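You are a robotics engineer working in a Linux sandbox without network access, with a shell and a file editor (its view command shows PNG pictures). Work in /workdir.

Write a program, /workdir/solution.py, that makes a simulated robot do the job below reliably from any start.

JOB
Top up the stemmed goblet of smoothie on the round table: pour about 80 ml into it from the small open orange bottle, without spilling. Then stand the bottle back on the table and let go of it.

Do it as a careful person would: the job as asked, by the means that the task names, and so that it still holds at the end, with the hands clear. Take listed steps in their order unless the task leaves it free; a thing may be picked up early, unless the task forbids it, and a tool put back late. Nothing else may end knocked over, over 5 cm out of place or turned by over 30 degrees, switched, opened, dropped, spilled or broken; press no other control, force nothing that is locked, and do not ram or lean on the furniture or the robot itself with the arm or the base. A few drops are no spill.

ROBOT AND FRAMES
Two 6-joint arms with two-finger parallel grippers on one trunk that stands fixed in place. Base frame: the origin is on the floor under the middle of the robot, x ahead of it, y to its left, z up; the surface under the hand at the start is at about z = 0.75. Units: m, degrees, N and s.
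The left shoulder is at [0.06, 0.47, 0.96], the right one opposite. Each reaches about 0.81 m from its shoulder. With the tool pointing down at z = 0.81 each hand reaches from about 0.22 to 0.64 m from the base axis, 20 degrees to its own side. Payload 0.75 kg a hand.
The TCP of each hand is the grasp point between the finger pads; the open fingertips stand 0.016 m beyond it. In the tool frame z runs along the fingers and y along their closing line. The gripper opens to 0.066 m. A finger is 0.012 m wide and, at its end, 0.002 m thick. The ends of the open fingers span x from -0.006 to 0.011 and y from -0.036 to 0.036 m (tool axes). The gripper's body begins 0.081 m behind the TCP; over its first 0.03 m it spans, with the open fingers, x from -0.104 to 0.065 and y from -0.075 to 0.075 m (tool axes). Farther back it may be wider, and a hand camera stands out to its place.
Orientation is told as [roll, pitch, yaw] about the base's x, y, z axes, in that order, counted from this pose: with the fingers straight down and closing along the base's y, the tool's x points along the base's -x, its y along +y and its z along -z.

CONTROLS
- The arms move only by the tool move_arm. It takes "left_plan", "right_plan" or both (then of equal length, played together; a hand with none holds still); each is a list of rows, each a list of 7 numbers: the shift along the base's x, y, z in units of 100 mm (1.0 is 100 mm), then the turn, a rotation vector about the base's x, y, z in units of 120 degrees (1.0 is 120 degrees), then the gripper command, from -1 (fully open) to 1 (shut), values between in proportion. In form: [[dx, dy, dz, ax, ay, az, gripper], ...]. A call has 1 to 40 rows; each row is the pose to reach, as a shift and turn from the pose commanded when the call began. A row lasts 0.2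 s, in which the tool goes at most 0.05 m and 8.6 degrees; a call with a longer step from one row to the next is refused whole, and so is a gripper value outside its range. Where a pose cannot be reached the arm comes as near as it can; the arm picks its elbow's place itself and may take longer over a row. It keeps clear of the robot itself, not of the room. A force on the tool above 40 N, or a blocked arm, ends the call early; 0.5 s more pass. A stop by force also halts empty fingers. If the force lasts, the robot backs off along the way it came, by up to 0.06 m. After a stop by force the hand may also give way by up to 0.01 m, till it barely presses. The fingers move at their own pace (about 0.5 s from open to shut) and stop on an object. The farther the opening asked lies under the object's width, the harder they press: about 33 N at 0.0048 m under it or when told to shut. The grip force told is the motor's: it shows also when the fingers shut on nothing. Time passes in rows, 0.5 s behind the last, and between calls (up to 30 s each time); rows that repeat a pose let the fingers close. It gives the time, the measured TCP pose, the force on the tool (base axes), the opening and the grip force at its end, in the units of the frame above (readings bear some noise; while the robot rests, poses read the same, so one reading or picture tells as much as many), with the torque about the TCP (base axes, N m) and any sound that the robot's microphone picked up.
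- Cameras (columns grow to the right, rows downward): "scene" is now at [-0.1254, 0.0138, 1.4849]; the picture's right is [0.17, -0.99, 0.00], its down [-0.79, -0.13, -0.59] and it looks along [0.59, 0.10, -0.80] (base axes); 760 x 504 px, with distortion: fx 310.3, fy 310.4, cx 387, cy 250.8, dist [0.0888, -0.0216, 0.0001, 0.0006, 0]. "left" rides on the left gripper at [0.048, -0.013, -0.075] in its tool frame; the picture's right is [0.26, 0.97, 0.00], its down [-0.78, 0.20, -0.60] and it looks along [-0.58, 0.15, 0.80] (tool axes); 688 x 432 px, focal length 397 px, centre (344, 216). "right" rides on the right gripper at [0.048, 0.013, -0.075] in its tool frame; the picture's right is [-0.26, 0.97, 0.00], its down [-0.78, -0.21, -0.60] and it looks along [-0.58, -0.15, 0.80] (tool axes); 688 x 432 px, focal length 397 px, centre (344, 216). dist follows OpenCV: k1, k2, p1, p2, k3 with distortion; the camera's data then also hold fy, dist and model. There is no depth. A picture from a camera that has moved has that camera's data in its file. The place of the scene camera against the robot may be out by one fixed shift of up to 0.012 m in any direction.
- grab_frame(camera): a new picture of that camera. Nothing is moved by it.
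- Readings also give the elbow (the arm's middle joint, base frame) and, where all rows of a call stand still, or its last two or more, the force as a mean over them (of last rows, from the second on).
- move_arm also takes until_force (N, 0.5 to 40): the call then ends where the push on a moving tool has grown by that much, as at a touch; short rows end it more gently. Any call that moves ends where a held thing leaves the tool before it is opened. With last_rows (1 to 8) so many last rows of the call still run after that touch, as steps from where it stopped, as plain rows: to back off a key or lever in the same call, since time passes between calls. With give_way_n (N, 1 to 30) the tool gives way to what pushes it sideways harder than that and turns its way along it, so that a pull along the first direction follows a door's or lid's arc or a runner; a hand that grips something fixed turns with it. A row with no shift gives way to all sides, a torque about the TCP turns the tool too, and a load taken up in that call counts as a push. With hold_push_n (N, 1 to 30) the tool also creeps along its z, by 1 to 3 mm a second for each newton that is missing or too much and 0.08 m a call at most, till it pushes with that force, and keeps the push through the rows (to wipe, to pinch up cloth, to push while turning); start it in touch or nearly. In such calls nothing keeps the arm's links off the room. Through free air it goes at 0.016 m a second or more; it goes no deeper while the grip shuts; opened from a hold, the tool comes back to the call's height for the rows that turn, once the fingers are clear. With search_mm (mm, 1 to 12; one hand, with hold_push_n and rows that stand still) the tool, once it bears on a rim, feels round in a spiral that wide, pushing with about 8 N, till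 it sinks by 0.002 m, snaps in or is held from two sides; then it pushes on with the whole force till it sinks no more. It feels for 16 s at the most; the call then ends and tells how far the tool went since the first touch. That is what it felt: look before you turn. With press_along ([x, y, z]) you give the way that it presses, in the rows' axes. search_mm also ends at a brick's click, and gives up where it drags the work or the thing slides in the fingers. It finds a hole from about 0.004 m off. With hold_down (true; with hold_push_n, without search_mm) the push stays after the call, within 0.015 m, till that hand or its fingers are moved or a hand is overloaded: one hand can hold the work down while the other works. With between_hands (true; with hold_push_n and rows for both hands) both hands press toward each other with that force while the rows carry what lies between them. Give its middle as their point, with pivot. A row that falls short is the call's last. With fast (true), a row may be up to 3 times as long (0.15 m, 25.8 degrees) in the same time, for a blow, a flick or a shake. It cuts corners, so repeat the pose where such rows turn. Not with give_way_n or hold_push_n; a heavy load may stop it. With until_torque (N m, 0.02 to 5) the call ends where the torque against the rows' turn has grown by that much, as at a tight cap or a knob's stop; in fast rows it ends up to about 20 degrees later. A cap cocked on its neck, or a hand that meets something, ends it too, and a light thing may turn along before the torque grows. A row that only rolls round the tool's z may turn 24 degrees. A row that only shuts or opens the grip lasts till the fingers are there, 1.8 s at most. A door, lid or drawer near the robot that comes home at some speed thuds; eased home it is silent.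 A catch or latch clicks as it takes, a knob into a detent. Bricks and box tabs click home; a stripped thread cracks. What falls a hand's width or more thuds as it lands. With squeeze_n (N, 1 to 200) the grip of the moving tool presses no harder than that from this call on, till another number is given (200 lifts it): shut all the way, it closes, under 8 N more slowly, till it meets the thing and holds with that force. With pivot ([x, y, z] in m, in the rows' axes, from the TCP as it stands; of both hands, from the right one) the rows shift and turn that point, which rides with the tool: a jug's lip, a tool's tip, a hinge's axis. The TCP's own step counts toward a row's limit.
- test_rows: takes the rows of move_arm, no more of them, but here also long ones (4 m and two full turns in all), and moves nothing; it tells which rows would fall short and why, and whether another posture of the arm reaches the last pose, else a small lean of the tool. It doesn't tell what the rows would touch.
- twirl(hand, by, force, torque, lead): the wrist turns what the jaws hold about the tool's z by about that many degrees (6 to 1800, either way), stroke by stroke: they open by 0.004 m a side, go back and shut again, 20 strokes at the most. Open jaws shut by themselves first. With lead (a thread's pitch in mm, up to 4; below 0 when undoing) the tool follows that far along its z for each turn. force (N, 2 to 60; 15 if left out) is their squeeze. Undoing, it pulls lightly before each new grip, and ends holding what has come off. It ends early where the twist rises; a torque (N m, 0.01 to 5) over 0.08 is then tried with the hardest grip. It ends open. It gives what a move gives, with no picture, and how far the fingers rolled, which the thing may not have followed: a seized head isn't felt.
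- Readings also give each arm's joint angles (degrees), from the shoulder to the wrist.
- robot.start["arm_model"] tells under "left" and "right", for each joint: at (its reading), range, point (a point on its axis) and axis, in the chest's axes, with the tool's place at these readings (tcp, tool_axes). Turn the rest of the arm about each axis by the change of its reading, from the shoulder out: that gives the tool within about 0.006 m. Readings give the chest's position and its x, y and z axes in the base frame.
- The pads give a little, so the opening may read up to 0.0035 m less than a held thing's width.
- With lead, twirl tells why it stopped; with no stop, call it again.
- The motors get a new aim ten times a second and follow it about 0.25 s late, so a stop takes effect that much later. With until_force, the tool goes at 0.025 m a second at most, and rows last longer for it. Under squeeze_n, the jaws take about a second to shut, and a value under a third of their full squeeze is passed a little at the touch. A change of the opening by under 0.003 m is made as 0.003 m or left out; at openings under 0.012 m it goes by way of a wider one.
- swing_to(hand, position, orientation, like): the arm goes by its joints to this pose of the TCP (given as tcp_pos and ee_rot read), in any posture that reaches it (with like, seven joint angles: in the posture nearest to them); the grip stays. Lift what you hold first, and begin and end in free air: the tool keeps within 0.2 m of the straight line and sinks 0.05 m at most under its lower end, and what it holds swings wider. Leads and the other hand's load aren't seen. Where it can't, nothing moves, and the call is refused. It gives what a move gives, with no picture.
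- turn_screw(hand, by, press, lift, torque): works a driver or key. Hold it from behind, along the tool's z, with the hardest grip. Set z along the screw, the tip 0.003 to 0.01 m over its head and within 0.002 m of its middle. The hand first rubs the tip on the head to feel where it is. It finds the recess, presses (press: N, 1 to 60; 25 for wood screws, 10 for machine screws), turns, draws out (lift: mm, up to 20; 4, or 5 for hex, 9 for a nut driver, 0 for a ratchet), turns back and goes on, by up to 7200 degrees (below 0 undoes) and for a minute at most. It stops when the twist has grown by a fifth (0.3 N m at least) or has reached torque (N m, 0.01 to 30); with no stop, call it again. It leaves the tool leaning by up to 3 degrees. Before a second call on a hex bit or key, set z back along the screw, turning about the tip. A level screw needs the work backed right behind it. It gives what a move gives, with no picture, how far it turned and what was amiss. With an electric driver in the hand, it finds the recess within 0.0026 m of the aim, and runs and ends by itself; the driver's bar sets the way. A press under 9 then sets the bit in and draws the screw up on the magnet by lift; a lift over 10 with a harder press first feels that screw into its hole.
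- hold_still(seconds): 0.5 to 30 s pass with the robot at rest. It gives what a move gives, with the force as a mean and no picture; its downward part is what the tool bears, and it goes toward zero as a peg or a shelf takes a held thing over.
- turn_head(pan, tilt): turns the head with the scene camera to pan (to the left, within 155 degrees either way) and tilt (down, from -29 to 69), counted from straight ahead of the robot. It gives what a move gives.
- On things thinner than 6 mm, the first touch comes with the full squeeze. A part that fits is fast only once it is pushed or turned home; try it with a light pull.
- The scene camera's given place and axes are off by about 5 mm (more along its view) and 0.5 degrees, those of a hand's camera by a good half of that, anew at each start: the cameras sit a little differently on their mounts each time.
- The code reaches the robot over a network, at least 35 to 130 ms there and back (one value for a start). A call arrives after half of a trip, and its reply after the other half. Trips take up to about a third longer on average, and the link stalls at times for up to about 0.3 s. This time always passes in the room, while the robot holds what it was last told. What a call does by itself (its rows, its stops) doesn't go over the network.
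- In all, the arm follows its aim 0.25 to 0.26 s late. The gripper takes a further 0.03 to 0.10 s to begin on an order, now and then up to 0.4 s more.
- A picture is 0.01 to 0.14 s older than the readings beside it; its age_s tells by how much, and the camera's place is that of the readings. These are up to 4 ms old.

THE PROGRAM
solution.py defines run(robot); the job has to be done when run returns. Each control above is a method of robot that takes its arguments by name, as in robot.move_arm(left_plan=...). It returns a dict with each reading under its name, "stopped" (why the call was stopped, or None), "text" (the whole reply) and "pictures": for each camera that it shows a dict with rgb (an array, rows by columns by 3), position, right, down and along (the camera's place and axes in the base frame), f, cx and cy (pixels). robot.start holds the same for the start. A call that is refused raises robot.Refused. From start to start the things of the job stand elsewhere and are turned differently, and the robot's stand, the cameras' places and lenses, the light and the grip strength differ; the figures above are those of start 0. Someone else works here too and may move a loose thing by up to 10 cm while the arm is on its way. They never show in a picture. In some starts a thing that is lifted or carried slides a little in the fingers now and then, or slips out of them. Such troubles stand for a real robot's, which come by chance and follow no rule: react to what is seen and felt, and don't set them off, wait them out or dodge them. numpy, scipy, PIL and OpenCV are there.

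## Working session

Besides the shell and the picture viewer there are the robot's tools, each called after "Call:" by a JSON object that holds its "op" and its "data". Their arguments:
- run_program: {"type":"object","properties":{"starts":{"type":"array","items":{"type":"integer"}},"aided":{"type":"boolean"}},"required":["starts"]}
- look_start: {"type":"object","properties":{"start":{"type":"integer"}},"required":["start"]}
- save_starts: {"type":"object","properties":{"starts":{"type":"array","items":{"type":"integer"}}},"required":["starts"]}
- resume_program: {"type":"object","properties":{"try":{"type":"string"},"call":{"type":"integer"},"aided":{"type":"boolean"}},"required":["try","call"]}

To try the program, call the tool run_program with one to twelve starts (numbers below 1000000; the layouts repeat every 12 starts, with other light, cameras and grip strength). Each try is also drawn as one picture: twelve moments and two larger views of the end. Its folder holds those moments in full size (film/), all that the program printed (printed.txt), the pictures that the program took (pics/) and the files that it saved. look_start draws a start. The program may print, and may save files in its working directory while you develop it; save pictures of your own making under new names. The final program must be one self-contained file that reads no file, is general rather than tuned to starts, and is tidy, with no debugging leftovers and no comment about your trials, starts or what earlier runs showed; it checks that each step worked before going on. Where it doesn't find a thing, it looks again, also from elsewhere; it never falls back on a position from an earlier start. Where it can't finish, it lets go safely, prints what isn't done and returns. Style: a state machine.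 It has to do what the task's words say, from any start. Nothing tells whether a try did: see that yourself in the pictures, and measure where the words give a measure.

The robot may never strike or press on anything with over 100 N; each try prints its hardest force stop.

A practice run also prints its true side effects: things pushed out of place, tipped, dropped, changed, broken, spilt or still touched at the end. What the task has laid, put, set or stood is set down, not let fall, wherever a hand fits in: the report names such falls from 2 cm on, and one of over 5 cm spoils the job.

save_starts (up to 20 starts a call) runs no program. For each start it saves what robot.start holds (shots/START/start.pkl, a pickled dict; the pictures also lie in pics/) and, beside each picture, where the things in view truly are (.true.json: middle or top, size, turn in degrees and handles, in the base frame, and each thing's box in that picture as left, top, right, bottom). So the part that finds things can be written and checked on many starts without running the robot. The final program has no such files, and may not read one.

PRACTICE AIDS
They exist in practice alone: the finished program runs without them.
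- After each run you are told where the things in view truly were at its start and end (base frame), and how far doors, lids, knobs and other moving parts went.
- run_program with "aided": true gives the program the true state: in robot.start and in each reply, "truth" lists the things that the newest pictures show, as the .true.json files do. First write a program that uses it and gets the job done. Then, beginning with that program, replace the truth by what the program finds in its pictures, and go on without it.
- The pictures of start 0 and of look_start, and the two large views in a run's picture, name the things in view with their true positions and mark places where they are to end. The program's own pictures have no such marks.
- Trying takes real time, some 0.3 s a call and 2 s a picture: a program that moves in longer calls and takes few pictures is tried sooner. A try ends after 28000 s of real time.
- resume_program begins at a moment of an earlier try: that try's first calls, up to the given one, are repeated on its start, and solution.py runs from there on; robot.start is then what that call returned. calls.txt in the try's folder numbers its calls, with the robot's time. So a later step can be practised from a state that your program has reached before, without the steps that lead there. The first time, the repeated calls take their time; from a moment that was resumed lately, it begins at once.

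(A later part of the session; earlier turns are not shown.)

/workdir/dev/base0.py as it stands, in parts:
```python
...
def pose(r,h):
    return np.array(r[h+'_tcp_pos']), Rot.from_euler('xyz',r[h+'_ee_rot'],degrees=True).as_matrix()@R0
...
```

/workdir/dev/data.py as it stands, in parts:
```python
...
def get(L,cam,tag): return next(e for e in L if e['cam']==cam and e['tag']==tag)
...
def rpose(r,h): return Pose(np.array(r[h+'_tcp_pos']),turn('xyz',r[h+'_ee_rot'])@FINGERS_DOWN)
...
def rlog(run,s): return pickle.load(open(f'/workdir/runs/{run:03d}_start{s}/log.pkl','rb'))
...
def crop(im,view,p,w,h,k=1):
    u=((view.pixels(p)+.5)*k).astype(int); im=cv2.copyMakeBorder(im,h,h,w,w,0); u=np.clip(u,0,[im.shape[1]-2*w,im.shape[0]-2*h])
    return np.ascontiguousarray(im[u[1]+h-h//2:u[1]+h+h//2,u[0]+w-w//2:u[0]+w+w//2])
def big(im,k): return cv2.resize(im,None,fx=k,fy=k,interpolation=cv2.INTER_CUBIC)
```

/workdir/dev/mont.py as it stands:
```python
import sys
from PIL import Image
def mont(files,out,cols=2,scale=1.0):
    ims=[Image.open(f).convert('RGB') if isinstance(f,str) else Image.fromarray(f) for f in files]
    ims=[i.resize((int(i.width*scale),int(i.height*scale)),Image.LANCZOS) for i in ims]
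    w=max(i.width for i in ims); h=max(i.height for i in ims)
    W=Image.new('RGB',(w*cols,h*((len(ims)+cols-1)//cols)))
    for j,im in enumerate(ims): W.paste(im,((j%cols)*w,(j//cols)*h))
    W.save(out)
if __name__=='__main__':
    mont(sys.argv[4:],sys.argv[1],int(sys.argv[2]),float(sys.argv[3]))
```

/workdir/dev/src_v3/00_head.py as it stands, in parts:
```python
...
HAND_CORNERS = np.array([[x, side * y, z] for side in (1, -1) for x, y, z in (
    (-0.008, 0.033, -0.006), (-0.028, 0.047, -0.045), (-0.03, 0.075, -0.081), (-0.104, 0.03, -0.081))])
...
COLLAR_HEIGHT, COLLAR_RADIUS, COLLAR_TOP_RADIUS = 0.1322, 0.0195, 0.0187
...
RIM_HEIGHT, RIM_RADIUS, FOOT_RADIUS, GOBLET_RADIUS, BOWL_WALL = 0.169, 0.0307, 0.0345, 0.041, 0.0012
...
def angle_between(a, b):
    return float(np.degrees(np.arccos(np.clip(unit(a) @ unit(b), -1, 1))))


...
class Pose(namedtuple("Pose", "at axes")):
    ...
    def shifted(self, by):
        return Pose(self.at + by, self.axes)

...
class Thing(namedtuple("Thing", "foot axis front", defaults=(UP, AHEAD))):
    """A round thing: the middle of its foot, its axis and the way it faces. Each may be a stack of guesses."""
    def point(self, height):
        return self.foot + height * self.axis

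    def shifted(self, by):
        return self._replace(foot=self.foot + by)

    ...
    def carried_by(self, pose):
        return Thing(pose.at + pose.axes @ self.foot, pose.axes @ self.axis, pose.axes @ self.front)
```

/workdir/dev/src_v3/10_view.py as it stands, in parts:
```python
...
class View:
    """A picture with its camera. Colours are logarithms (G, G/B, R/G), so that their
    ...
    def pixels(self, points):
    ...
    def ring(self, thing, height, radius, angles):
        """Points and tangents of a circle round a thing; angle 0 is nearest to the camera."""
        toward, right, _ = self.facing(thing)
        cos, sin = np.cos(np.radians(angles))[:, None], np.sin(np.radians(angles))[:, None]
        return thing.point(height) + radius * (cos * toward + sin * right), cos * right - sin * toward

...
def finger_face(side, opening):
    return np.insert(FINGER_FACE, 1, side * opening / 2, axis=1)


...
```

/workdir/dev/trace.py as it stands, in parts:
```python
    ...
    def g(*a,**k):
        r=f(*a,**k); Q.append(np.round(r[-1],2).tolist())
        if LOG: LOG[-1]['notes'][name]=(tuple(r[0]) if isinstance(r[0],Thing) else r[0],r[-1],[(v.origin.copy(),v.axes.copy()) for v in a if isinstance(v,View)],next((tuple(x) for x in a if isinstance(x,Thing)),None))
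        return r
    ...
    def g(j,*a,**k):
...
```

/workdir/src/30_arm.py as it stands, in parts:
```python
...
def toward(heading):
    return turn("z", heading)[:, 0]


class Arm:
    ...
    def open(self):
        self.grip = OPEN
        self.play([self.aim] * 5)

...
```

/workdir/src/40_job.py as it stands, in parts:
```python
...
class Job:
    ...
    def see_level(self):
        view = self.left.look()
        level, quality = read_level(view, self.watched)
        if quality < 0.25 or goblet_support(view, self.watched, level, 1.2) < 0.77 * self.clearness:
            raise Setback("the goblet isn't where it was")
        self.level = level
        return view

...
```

View /workdir/runs/034_start3/film.png

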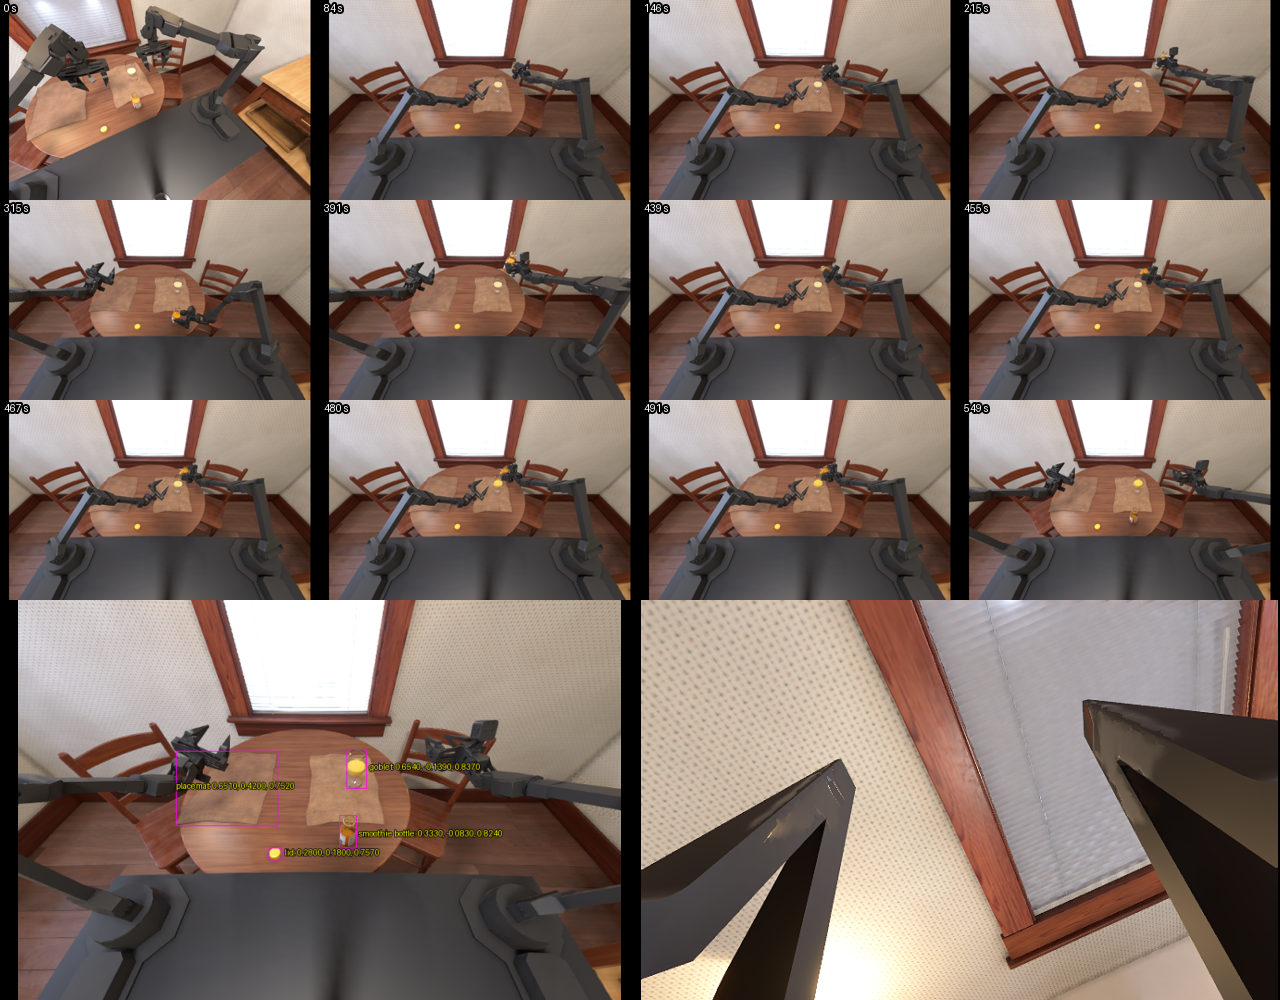

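```bash
cd /workdir/dev && cat data.py | head -80; cat spy.py; python3 - <<'P'
import pickle,numpy as np
C=pickle.load(open('../runs/034_start3/calls.pkl','rb'))
for i,(tag,name,kw,r) in enumerate(C):
    if 84<=r['clock']<=100 or 138<=r['clock']<=166:
        t=[(t['centre'],t.get('tilt')) for t in r.get('truth') or [] if 'goblet' in t['name']]
        print(i,r['clock'],tag,name,kw.get('camera',''),np.round(np.array(r['right_tcp_pos'])*1000).astype(int),r['right_ee_rot'],np.round(r['right_force']).astype(int),*t)
P
```

```text
import pickle, glob, numpy as np, sys
sys.path.insert(0,'/workdir/dev'); sys.path.insert(0,'/workdir')
from mont import mont
np.set_printoptions(suppress=True,precision=1,linewidth=200)
def log(s): return pickle.load(open(f'/workdir/runs/{9 if s<12 else 10:03d}_start{s}/log.pkl','rb'))
def get(L,cam,tag): return next(e for e in L if e['cam']==cam and e['tag']==tag)
def truth(L,name):
    for e in L:
        for t in e['truth']:
            if t['name']==name: return np.array(t['centre'])
import cv2, time
for _f in sorted(glob.glob('/workdir/src/*.py')): exec(compile(open(_f).read(),_f,'exec'))
def rpose(r,h): return Pose(np.array(r[h+'_tcp_pos']),turn('xyz',r[h+'_ee_rot'])@FINGERS_DOWN)
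def draw(im,view,P,c=(0,255,0),k=1):
    for u in view.pixels(P).reshape(-1,2):
        if np.all(np.abs(u)<5000): cv2.circle(im,tuple(int(round(x)) for x in ((u+.5)*k-.5)),1,c,-1)
def draw_bottle(im,view,b,k=1,c=(0,255,0)):
    h=np.linspace(0.005,0.146,24); draw(im,view,view.flanks(b,h,np.interp(h,BOTTLE_HEIGHTS,BOTTLE_RADII))[0],c,k)
    for hh,r in ((LABEL_TOP,0.028),(COLLAR_HEIGHT,COLLAR_RADIUS),(0.148,0.0165)): draw(im,view,view.ring(b,hh,r,np.linspace(-90,90,12))[0],(0,100,255),k)
def draw_label(im,view,b,spin,k=1):
    for l,r,lo,hi in LABEL_PANELS:
        for a,h in [(a,h) for a in np.linspace(l,r,12) for h in (lo,hi)]+[(a,h) for a in (l,r) for h in np.arange(lo,hi,0.004)]:
            if np.cos(np.radians(a-spin))>0.3: draw(im,view,view.ring(b,h,0.028,np.array([a-spin]))[0],(255,0,255),k)
def rlog(run,s): return pickle.load(open(f'/workdir/runs/{run:03d}_start{s}/log.pkl','rb'))
def draw_goblet(im,view,g,level,k=1):
    h=np.linspace(0.05,0.168,30); draw(im,view,view.flanks(g,h,bowl_radius(h))[0],(0,255,0),k)
    for hh,r in ((RIM_HEIGHT,RIM_RADIUS),(0.002,FOOT_RADIUS),(level,bowl_radius(level)-BOWL_WALL)): draw(im,view,view.ring(g,hh,r,np.arange(0,360,15))[0],(0,60,255),k)
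def crop(im,view,p,w,h,k=1):
    u=((view.pixels(p)+.5)*k).astype(int); im=cv2.copyMakeBorder(im,h,h,w,w,0); u=np.clip(u,0,[im.shape[1]-2*w,im.shape[0]-2*h])
    return np.ascontiguousarray(im[u[1]+h-h//2:u[1]+h+h//2,u[0]+w-w//2:u[0]+w+w//2])
def big(im,k): return cv2.resize(im,None,fx=k,fy=k,interpolation=cv2.INTER_CUBIC)


# ---- development only
import pickle as _pickle, time as _time, traceback as _tb
np.set_printoptions(suppress=True, precision=1, linewidth=200)
LOG = []
class Spy:
    def __init__(s, robot):
        s._r = robot; s.start = robot.start; s.Refused = robot.Refused; s.last = robot.start; s.truth = {}; s.tag = ''; s.calls=[]
        s._t(robot.start)
    def _t(s, r):
        for t in r.get('truth') or []: s.truth[t['name']] = t
    def __getattr__(s, name):
        f = getattr(s._r, name)
        def call(**kw):
            r = f(**kw); s._t(r)
            if name == 'grab_frame':
                c = kw['camera']
                LOG.append(dict(tag=s.tag, cam=c, pic=r['pictures'][c], truth=r.get('truth'), r={k: v for k, v in s.last.items() if k not in ('pictures','arm_model')}, notes={}))
            elif 'clock' in r:
                s.last = r; s.calls.append((s.tag,name,kw,{k: v for k, v in r.items() if k != 'pictures'}))
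                odd = [(k, v) for k, v in r.items() if 'sound' in k or 'hear' in k or 'reach' in k]
                if odd or r['stopped']: print('!!', s.tag, name, r['stopped'], odd)
            return r
        return call
_run = run
def run(robot):
    spy = Spy(robot)
    try: _run(spy)
    except Exception: print(_tb.format_exc())
    finally:
        _pickle.dump(LOG, open('log.pkl', 'wb')); _pickle.dump(spy.calls, open('calls.pkl', 'wb'))
25 84.1 line_up move_arm  [ 742 -282  957] [-79.8, -44.5, 97.8] [-21  -5   3] ([0.654, -0.142, 0.837], 0)
26 85.1 line_up move_arm  [ 744 -280  949] [-82.4, -44.8, 99.9] [-20  -7   4] ([0.654, -0.142, 0.837], 0)
27 91.3 line_up move_arm  [ 747 -217  959] [-83.8, -44.9, 105.1] [-24 -10   2] ([0.654, -0.142, 0.837], 0)
28 96.0 line_up move_arm  [ 729 -183  958] [-82.7, -44.9, 107.6] [26  8 -9] ([0.651, -0.134, 0.839], 5)
29 98.6 recover hold_still  [ 728 -183  959] [-82.6, -44.9, 107.6] [21  7 -9] ([0.651, -0.135, 0.839], 4)
43 139.8 line_up move_arm  [ 740 -216  955] [-83.4, -44.6, 105.0] [-24  -8   1] ([0.653, -0.141, 0.837], 0)
44 144.3 line_up move_arm  [ 725 -187  954] [-82.6, -44.9, 106.9] [24 10 -9] ([0.651, -0.135, 0.839], 4)
45 147.6 pour move_arm  [ 718 -182  951] [-82.7, -41.1, 108.3] [25 11 -9] ([0.654, -0.14, 0.837], 0)
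46 150.7 pour move_arm  [ 716 -182  959] [-83.9, -36.7, 109.2] [ 25  10 -11] ([0.654, -0.14, 0.837], 0)
47 154.0 pour move_arm  [ 711 -182  960] [-84.0, -32.6, 109.7] [25  9 -9] ([0.654, -0.14, 0.837], 0)
48 157.0 pour move_arm  [ 710 -182  961] [-84.0, -31.1, 109.9] [ 11   5 -12] ([0.654, -0.14, 0.837], 0)
49 159.8 pour move_arm  [ 712 -181  965] [-84.4, -28.7, 109.7] [ -3  -2 -10] ([0.654, -0.14, 0.837], 0)
50 162.8 pour move_arm  [ 709 -181  964] [-84.4, -27.4, 110.2] [ 24  10 -10] ([0.654, -0.14, 0.837], 0)
51 165.7 pour move_arm  [ 709 -179  969] [-84.9, -24.7, 111.0] [ -4  -1 -11] ([0.654, -0.14, 0.837], 0)
```

```bash
cd /workdir/dev && python3 - <<'P'
from data import *
L=rlog(34,3)
ims=[]
for e in L:
    if abs(e['r']['clock']-96.0)<0.01:
        im=np.array(e['pic']['rgb']); v=View(e['pic'])
        if e['cam']=='scene': im=crop(big(im,5),v,np.array([.654,-.16,.9]),688,432,5)
        ims.append(im); print(e['cam'])
cv2.imwrite('/tmp/a.png',np.vstack([np.hstack(ims[:2]),np.hstack([ims[2],ims[2]*0])])[...,::-1])
P
```

```text
right
leftTraceback (most recent call last):
  File "<stdin>", line 9, in <module>
IndexError: list index out of range
```

View /tmp/a.png

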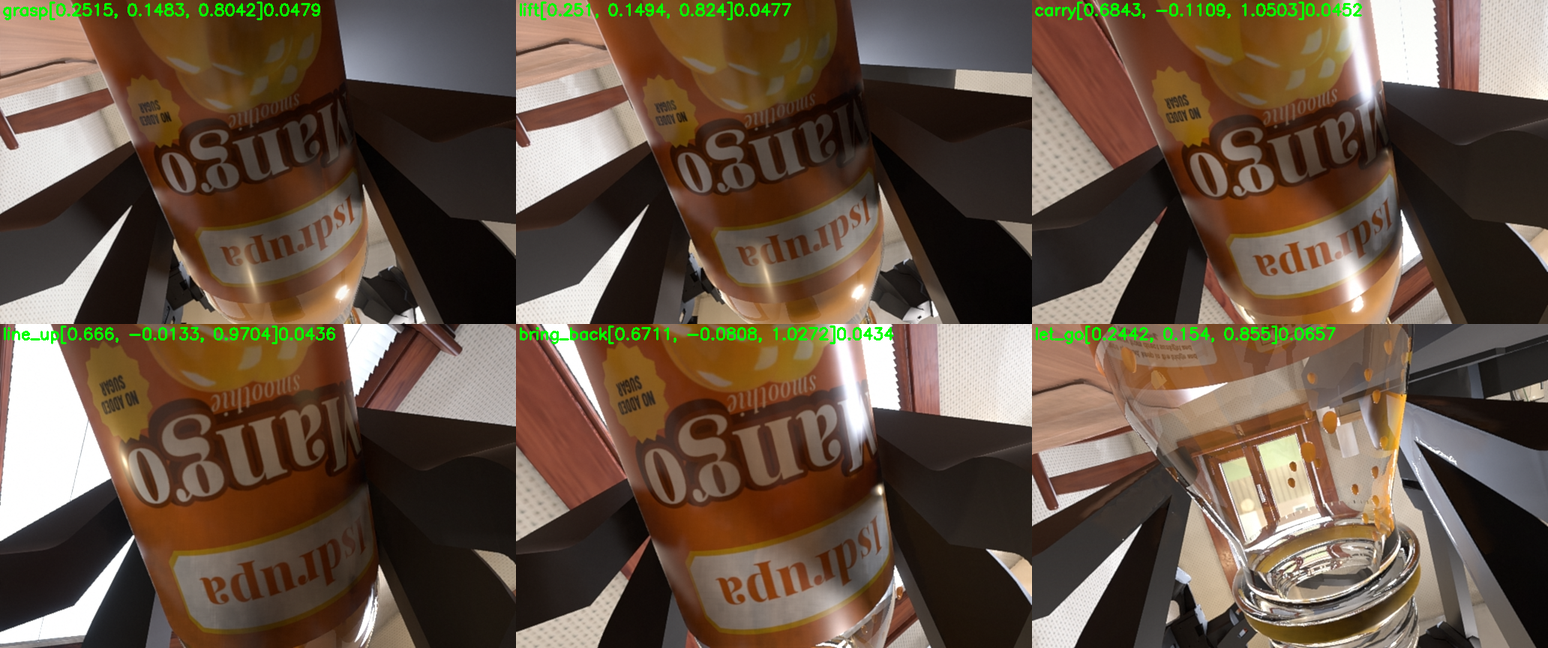

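```bash
cd /workdir/dev && python3 - <<'P'
from data import *
L=rlog(34,3)
ims=[]
for e in L:
    if abs(e['r']['clock']-144.3)<0.01 or (abs(e['r']['clock']-96)<0.01 and e['cam']=='left'):
        im=np.array(e['pic']['rgb']); v=View(e['pic'])
        if e['cam']=='scene': im=crop(big(im,5),v,np.array([.654,-.16,.9]),688,432,5)
        ims.append(im); print(e['cam'])
cv2.imwrite('/tmp/a.png',np.vstack([np.hstack(ims[:2]),np.hstack(ims[2:4])])[...,::-1])
P
```

```text
left
right
left
scene
```

View /tmp/a.png

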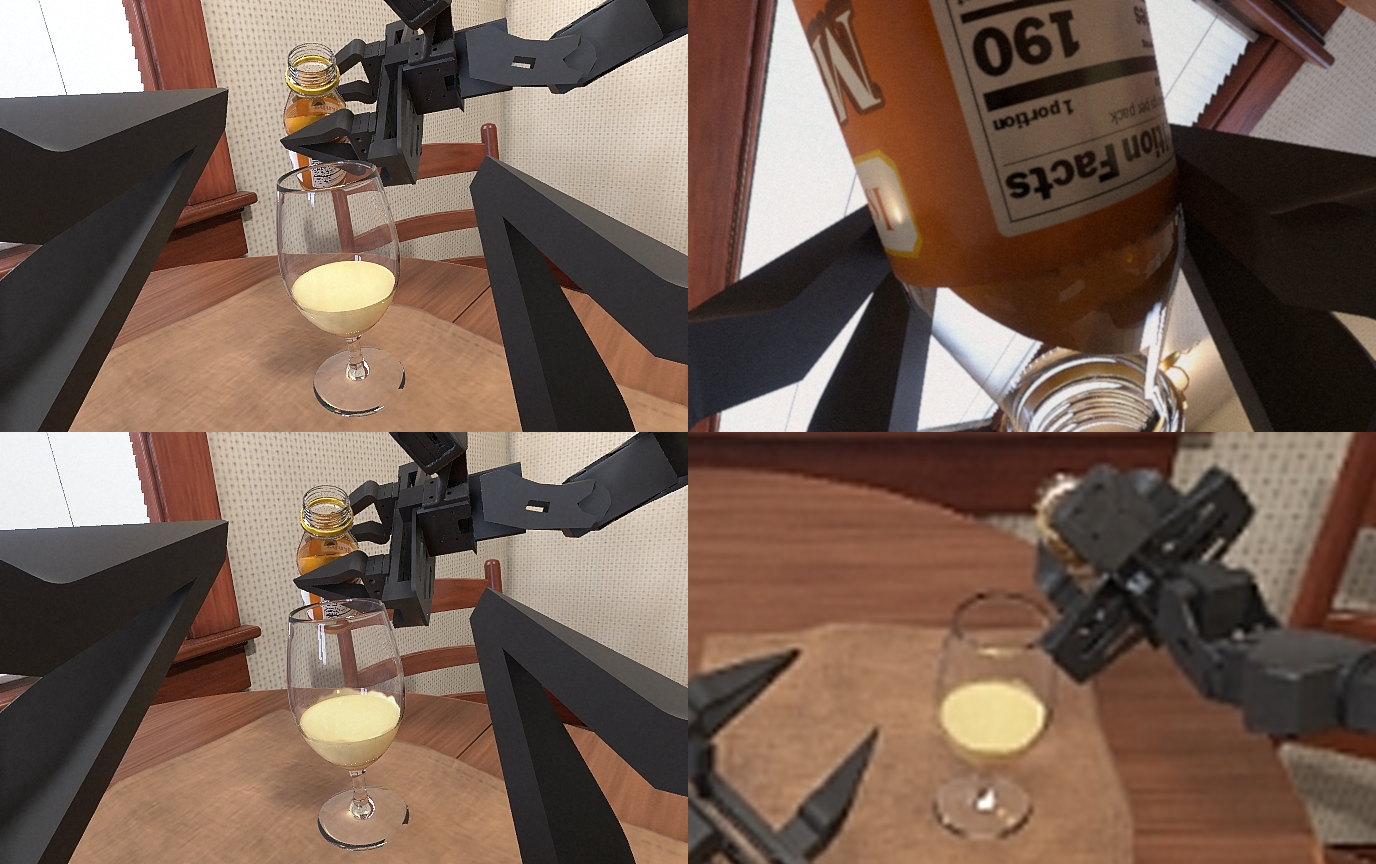

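```bash
cd /workdir/dev && cat > k1.py <<'P'
from data import *
L=rlog(34,3)
ims=[]
for i,e in enumerate(L):
    if e['cam']=='scene' and 'fit_mouth' in e['notes'] and e['r']['clock'] in (139.8,144.3,147.6,150.7,179.9,424.6):
        j=e['notes']['job']; pose=rpose(e['r'],'right').shifted(j['misread']); g=Thing(*j['goblet'])
        seen=Thing(*e['notes']['fit_mouth'][0]); read=Thing(*j['held']).carried_by(pose)
        rim=g.point(RIM_HEIGHT)+np.array([toward(a)*0.032 for a in range(0,360,20)])
        loc=(rim-pose.at)@pose.axes
        print(e['r']['clock'],'rim centre in tool',(g.point(RIM_HEIGHT)-pose.at)@pose.axes*1000,'axis err',angle_between(seen.axis,read.axis))
        if e['r']['clock']==144.3: print(loc*1000)
        el=L[i-1]; v=View(el['pic']); v.origin,v.axes=e['notes']['fit_mouth'][2][0]
        k=4; im=big(np.array(el['pic']['rgb']),k)
        o=e['r']['right_opening']
        def dr(P,c):
            for u in v.pixels(P).reshape(-1,2): cv2.circle(im,tuple(int(round(x)) for x in ((u+.5)*k-.5)),3,c,-1)
        dr(pose.at+HAND_CORNERS@pose.axes.T,(255,0,0))
        for s in (1,-1): dr(pose.at+finger_face(s,o)@pose.axes.T,(0,255,0))
        dr(v.ring(read,COLLAR_HEIGHT,COLLAR_RADIUS,np.arange(0,360,30))[0],(0,0,255))
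        dr(rim,(0,255,255))
        im=(255*(im/255.)**0.6).astype(np.uint8)
        ims.append(crop(im,v,pose.at-0.03*pose.axes[:,2],640,620,k))
cv2.imwrite('/tmp/a.png',np.vstack([np.hstack(ims[:3]),np.hstack(ims[3:6])])[...,::-1])
P
python3 k1.py
```

```text
139.8 rim centre in tool [-51.  101.3 -45.8] axis err 3.2788195773857836
144.3 rim centre in tool [-29.5  78.6 -38.2] axis err 3.3843960976784513
[[-22.9  68.1  -8.7]
 [-30.7  75.7  -6.3]
 [-38.4  83.6  -7.9]
 [-45.   90.9 -13. ]
 [-49.7  96.7 -21.2]
 [-52.  100.3 -31.5]
 [-51.6 101.3 -42.5]
 [-48.5  99.6 -53.1]
 [-43.1  95.3 -61.8]
 [-36.1  89.  -67.7]
 [-28.3  81.5 -70. ]
 [-20.6  73.6 -68.5]
 [-14.   66.3 -63.3]
 [ -9.3  60.5 -55.1]
 [ -7.   56.8 -44.9]
 [ -7.4  55.8 -33.8]
 [-10.5  57.6 -23.3]
 [-15.9  61.8 -14.6]]
147.6 rim centre in tool [-32.4  70.6 -33.7] axis err 2.828080935256795
150.7 rim centre in tool [-31.7  71.7 -33.2] axis err 4.111378868833577
179.9 rim centre in tool [-47.4  68.9 -25. ] axis err 3.834534440692043
424.6 rim centre in tool [-52.   78.2 -29.7] axis err 5.631350736573101
```

View /tmp/a.png

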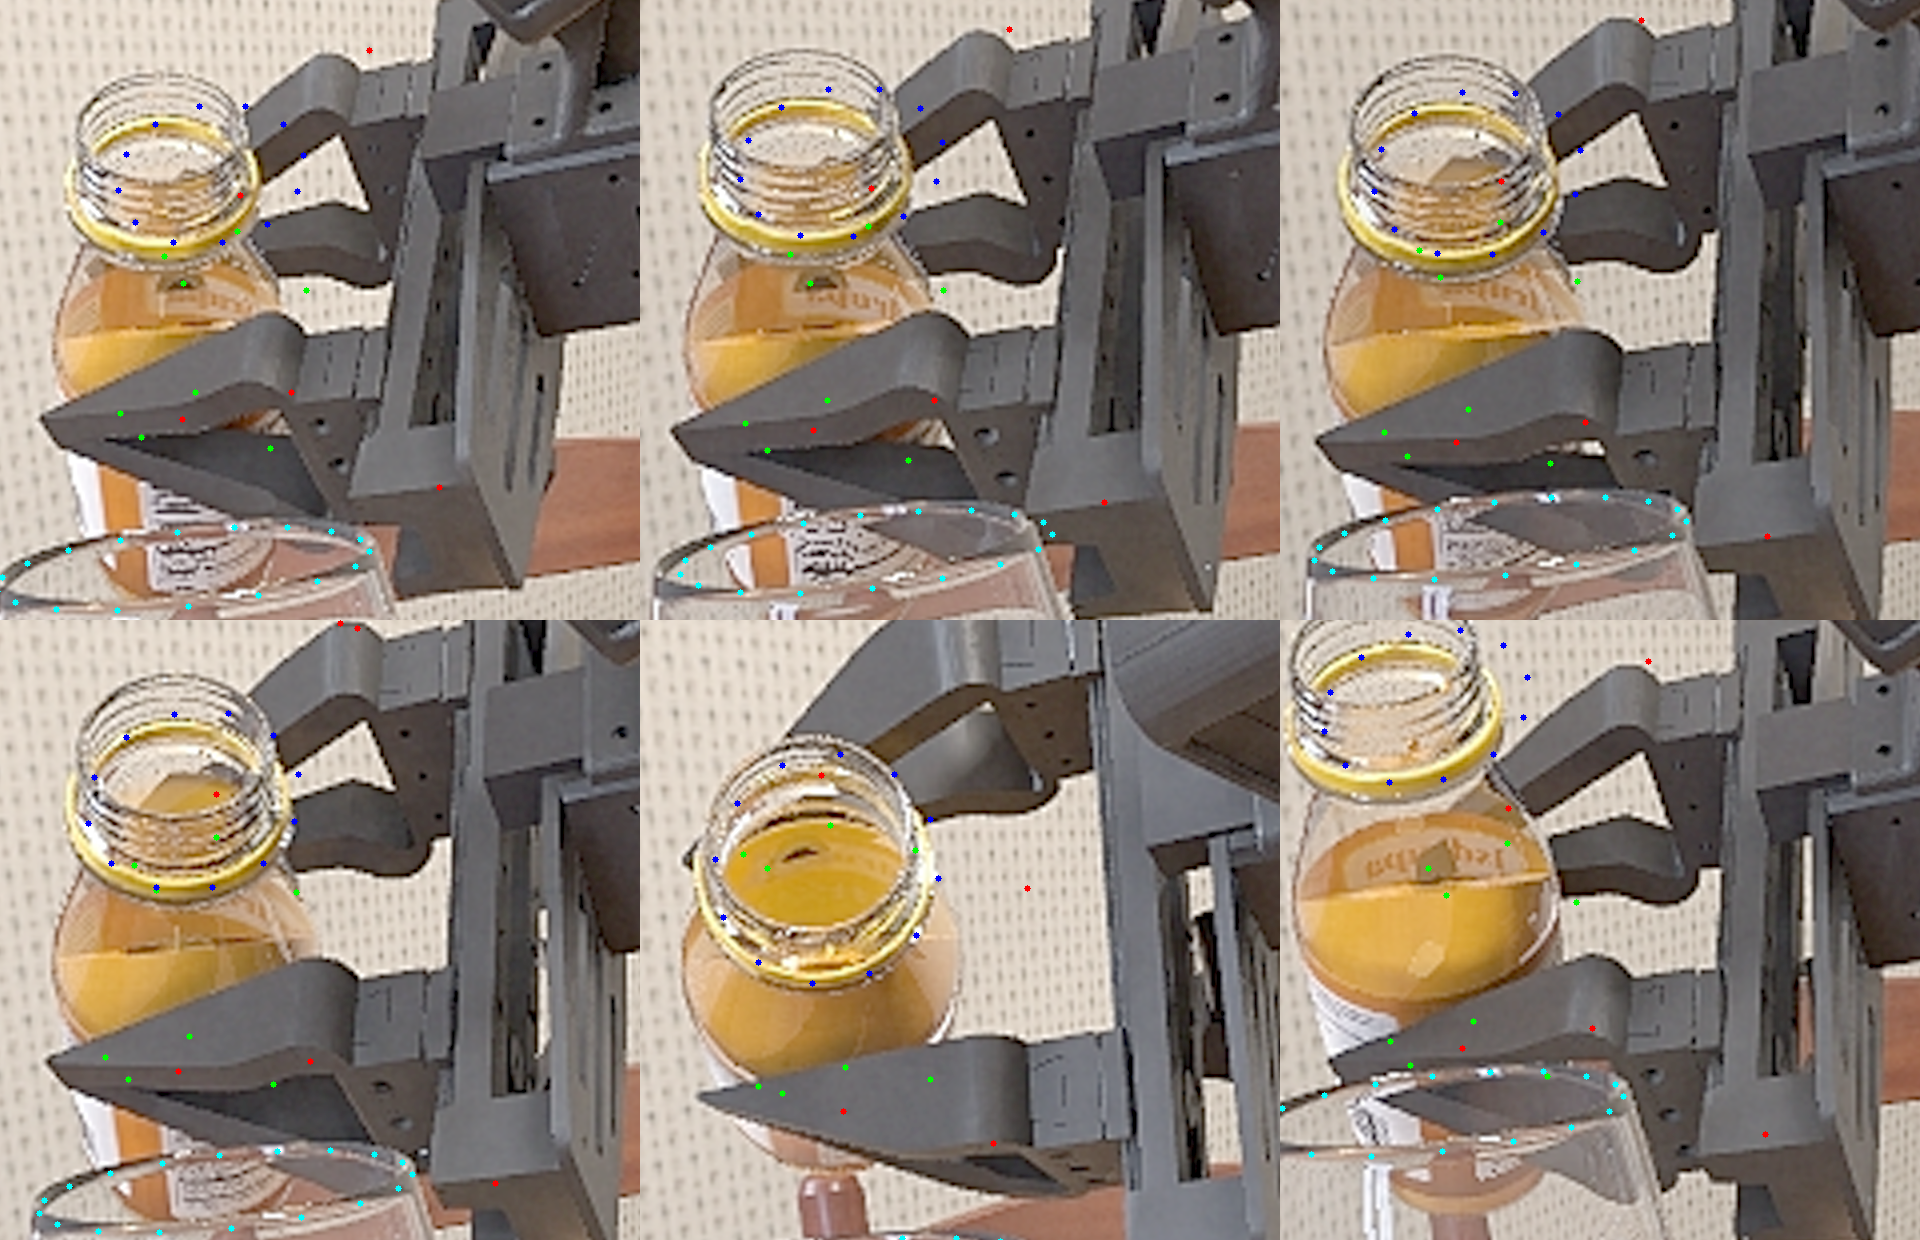

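```bash
cd /workdir/dev && cat > k2.py <<'P'
import pickle,glob,sys,numpy as np,re
for d in sorted(glob.glob('../runs/0*_start*')):
    if int(d.split('/')[-1][:3])<int(sys.argv[1]): continue
    try: C=pickle.load(open(d+'/calls.pkl','rb'))
    except Exception: continue
    G=[(r['clock'],tag,t['centre'],t.get('tilt')) for tag,name,kw,r in C for t in r.get('truth') or [] if 'goblet' in t['name']]
    if not G: continue
    bad=[g for g in G if g[3] or np.linalg.norm(np.subtract(g[2],G[0][2]))>0.0015]
    if bad: print(d,len(bad),bad[0],max(g[3] for g in bad))
    else: print(d.split('/')[-1],'ok',end='; ')
P
python3 k2.py 20; echo; python3 - <<'P'
from data import *
for run,ss in ((29,range(24,36)),(34,(3,25,10,32,12,26,20,8))):
  for s in ss:
    L=rlog(run,s)
    print(run,s,[(e['tag'][0],round(e['notes']['read_level'][0]*1000,1)) for e in L if 'read_level' in e['notes']][:8].__repr__().replace('np.float64','').replace('(','').replace(')','').replace("'",'').replace(', ',' '))
P
```

```text
../runs/024_start12 69 (3.6, 'prepare', [0.457, -0.046, 0.838], 1) 1
024_start13 ok; 024_start14 ok; 024_start15 ok; 024_start16 ok; 024_start17 ok; 024_start18 ok; ../runs/024_start19 72 (3.5, 'prepare', [0.566, 0.024, 0.838], 2) 2
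024_start20 ok; 024_start21 ok; ../runs/024_start22 98 (3.5, 'prepare', [0.569, 0.04, 0.838], 2) 2
024_start8 ok; 025_start20 ok; 025_start6 ok; 025_start8 ok; 025_start9 ok; ../runs/026_start0 9 (3.6, 'prepare', [0.457, -0.046, 0.838], 1) 1
../runs/026_start10 9 (3.6, 'prepare', [0.569, 0.04, 0.838], 2) 2
026_start4 ok; 026_start8 ok; ../runs/027_start10 6 (3.6, 'prepare', [0.569, 0.04, 0.838], 2) 2
027_start2 ok; 027_start4 ok; 027_start5 ok; ../runs/027_start7 6 (3.5, 'prepare', [0.566, 0.025, 0.838], 2) 2
027_start8 ok; 028_start2 ok; 028_start5 ok; ../runs/028_start7 11 (3.5, 'prepare', [0.566, 0.025, 0.838], 2) 2
028_start8 ok; ../runs/030_start10 81 (3.6, 'prepare', [0.569, 0.04, 0.838], 2) 2
030_start14 ok; ../runs/031_start10 73 (3.6, 'prepare', [0.569, 0.04, 0.838], 2) 2
../runs/031_start12 71 (3.6, 'prepare', [0.457, -0.046, 0.838], 1) 1
031_start15 ok; ../runs/031_start24 68 (3.6, 'prepare', [0.457, -0.046, 0.838], 1) 1
../runs/031_start25 47 (47.9, 'carry', [0.67, -0.139, 0.842], 11) 88
031_start28 ok; 031_start3 ok; 031_start32 ok; 032_start25 ok; 032_start3 ok; ../runs/033_start10 162 (3.6, 'prepare', [0.569, 0.04, 0.838], 2) 2
../runs/033_start12 103 (3.6, 'prepare', [0.457, -0.046, 0.838], 1) 1
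033_start25 ok; 033_start26 ok; 033_start3 ok; ../runs/033_start32 2 (145.0, 'line_up', [0.589, 0.032, 0.837], 1) 1
../runs/033_start34 138 (3.6, 'prepare', [0.569, 0.04, 0.838], 2) 2
033_start8 ok; ../runs/034_start10 75 (3.6, 'prepare', [0.569, 0.04, 0.838], 2) 2
../runs/034_start12 72 (3.6, 'prepare', [0.457, -0.046, 0.838], 1) 1
034_start20 ok; 034_start25 ok; 034_start26 ok; ../runs/034_start3 163 (96.0, 'line_up', [0.651, -0.134, 0.839], 5) 6
034_start32 ok; 034_start8 ok; 
29 24 [w 89.6 l 89.8 l 89.9 l 90.1 p 90.2 p 90.1 p 90.0 p 89.8]
29 25 [w 89.7 l 90.1 l 90.2 l 90.0 p 90.0 p 90.0 p 90.0 p 90.0]
29 26 [w 89.4 l 89.5 l 89.4 l 89.6 p 89.6 p 89.7 p 89.3 p 89.3]
29 27 [w 89.4 l 89.6 l 89.7 l 89.6 p 89.7 p 89.6 p 89.6 p 89.5]
29 28 [w 89.2 l 89.3 l 89.3 l 89.2 p 89.1 p 89.1 p 89.0 p 89.0]
29 29 [w 90.0 l 89.9 l 90.0 l 89.9 p 90.0 p 90.0 p 89.9 p 89.9]
29 30 [w 89.3 l 89.0 l 89.2 l 89.0 p 89.1 p 89.1 p 89.3 p 89.3]
29 31 [w 89.5 l 89.5 l 89.6 l 89.4 p 89.4 p 89.5 p 89.4 p 89.5]
29 32 [w 88.1 l 88.2 l 88.2 l 88.0 p 88.0 p 87.9 p 88.0 p 88.1]
29 33 [w 89.4 l 89.5 l 89.6 l 89.6 p 89.6 p 89.7 p 89.7 p 89.7]
29 34 [w 89.6 l 89.7 l 89.7 l 89.5 p 89.4 p 89.3 p 89.4 p 89.5]
29 35 [w 88.8 l 88.9 l 89.0 l 88.9 p 88.9 p 88.9 p 88.7 p 88.8]
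34 3 [w 89.2 l 89.2 l 89.3 l 88.1 w 88.9 l 89.1 l 89.2 l 91.1]
34 25 [w 90.0 l 90.0 l 89.9 l 90.0 p 90.0 p 90.1 p 90.1 p 90.0]
34 10 [w 89.2 l 89.1 l 88.9 l 89.2 p 89.2 p 89.0 p 89.0 p 88.8]
34 32 [w 89.0 l 89.0 l 89.1 l 89.2 p 89.2 p 89.1 p 89.2 p 89.3]
34 12 [w 89.7 l 89.8 l 89.8 l 89.9 p 90.0 p 89.9 p 90.0 p 90.0]
34 26 [w 89.4 l 89.5 l 89.5 l 89.4 p 89.4 p 89.5 p 89.4 p 89.4]
34 20 [w 88.6 l 88.6 l 88.5 l 88.7 p 88.7 p 88.7 p 88.7 p 88.7]
34 8 [w 89.3 l 89.4 l 89.5 l 89.3 p 89.4 p 89.3 p 89.3 p 89.4]
```

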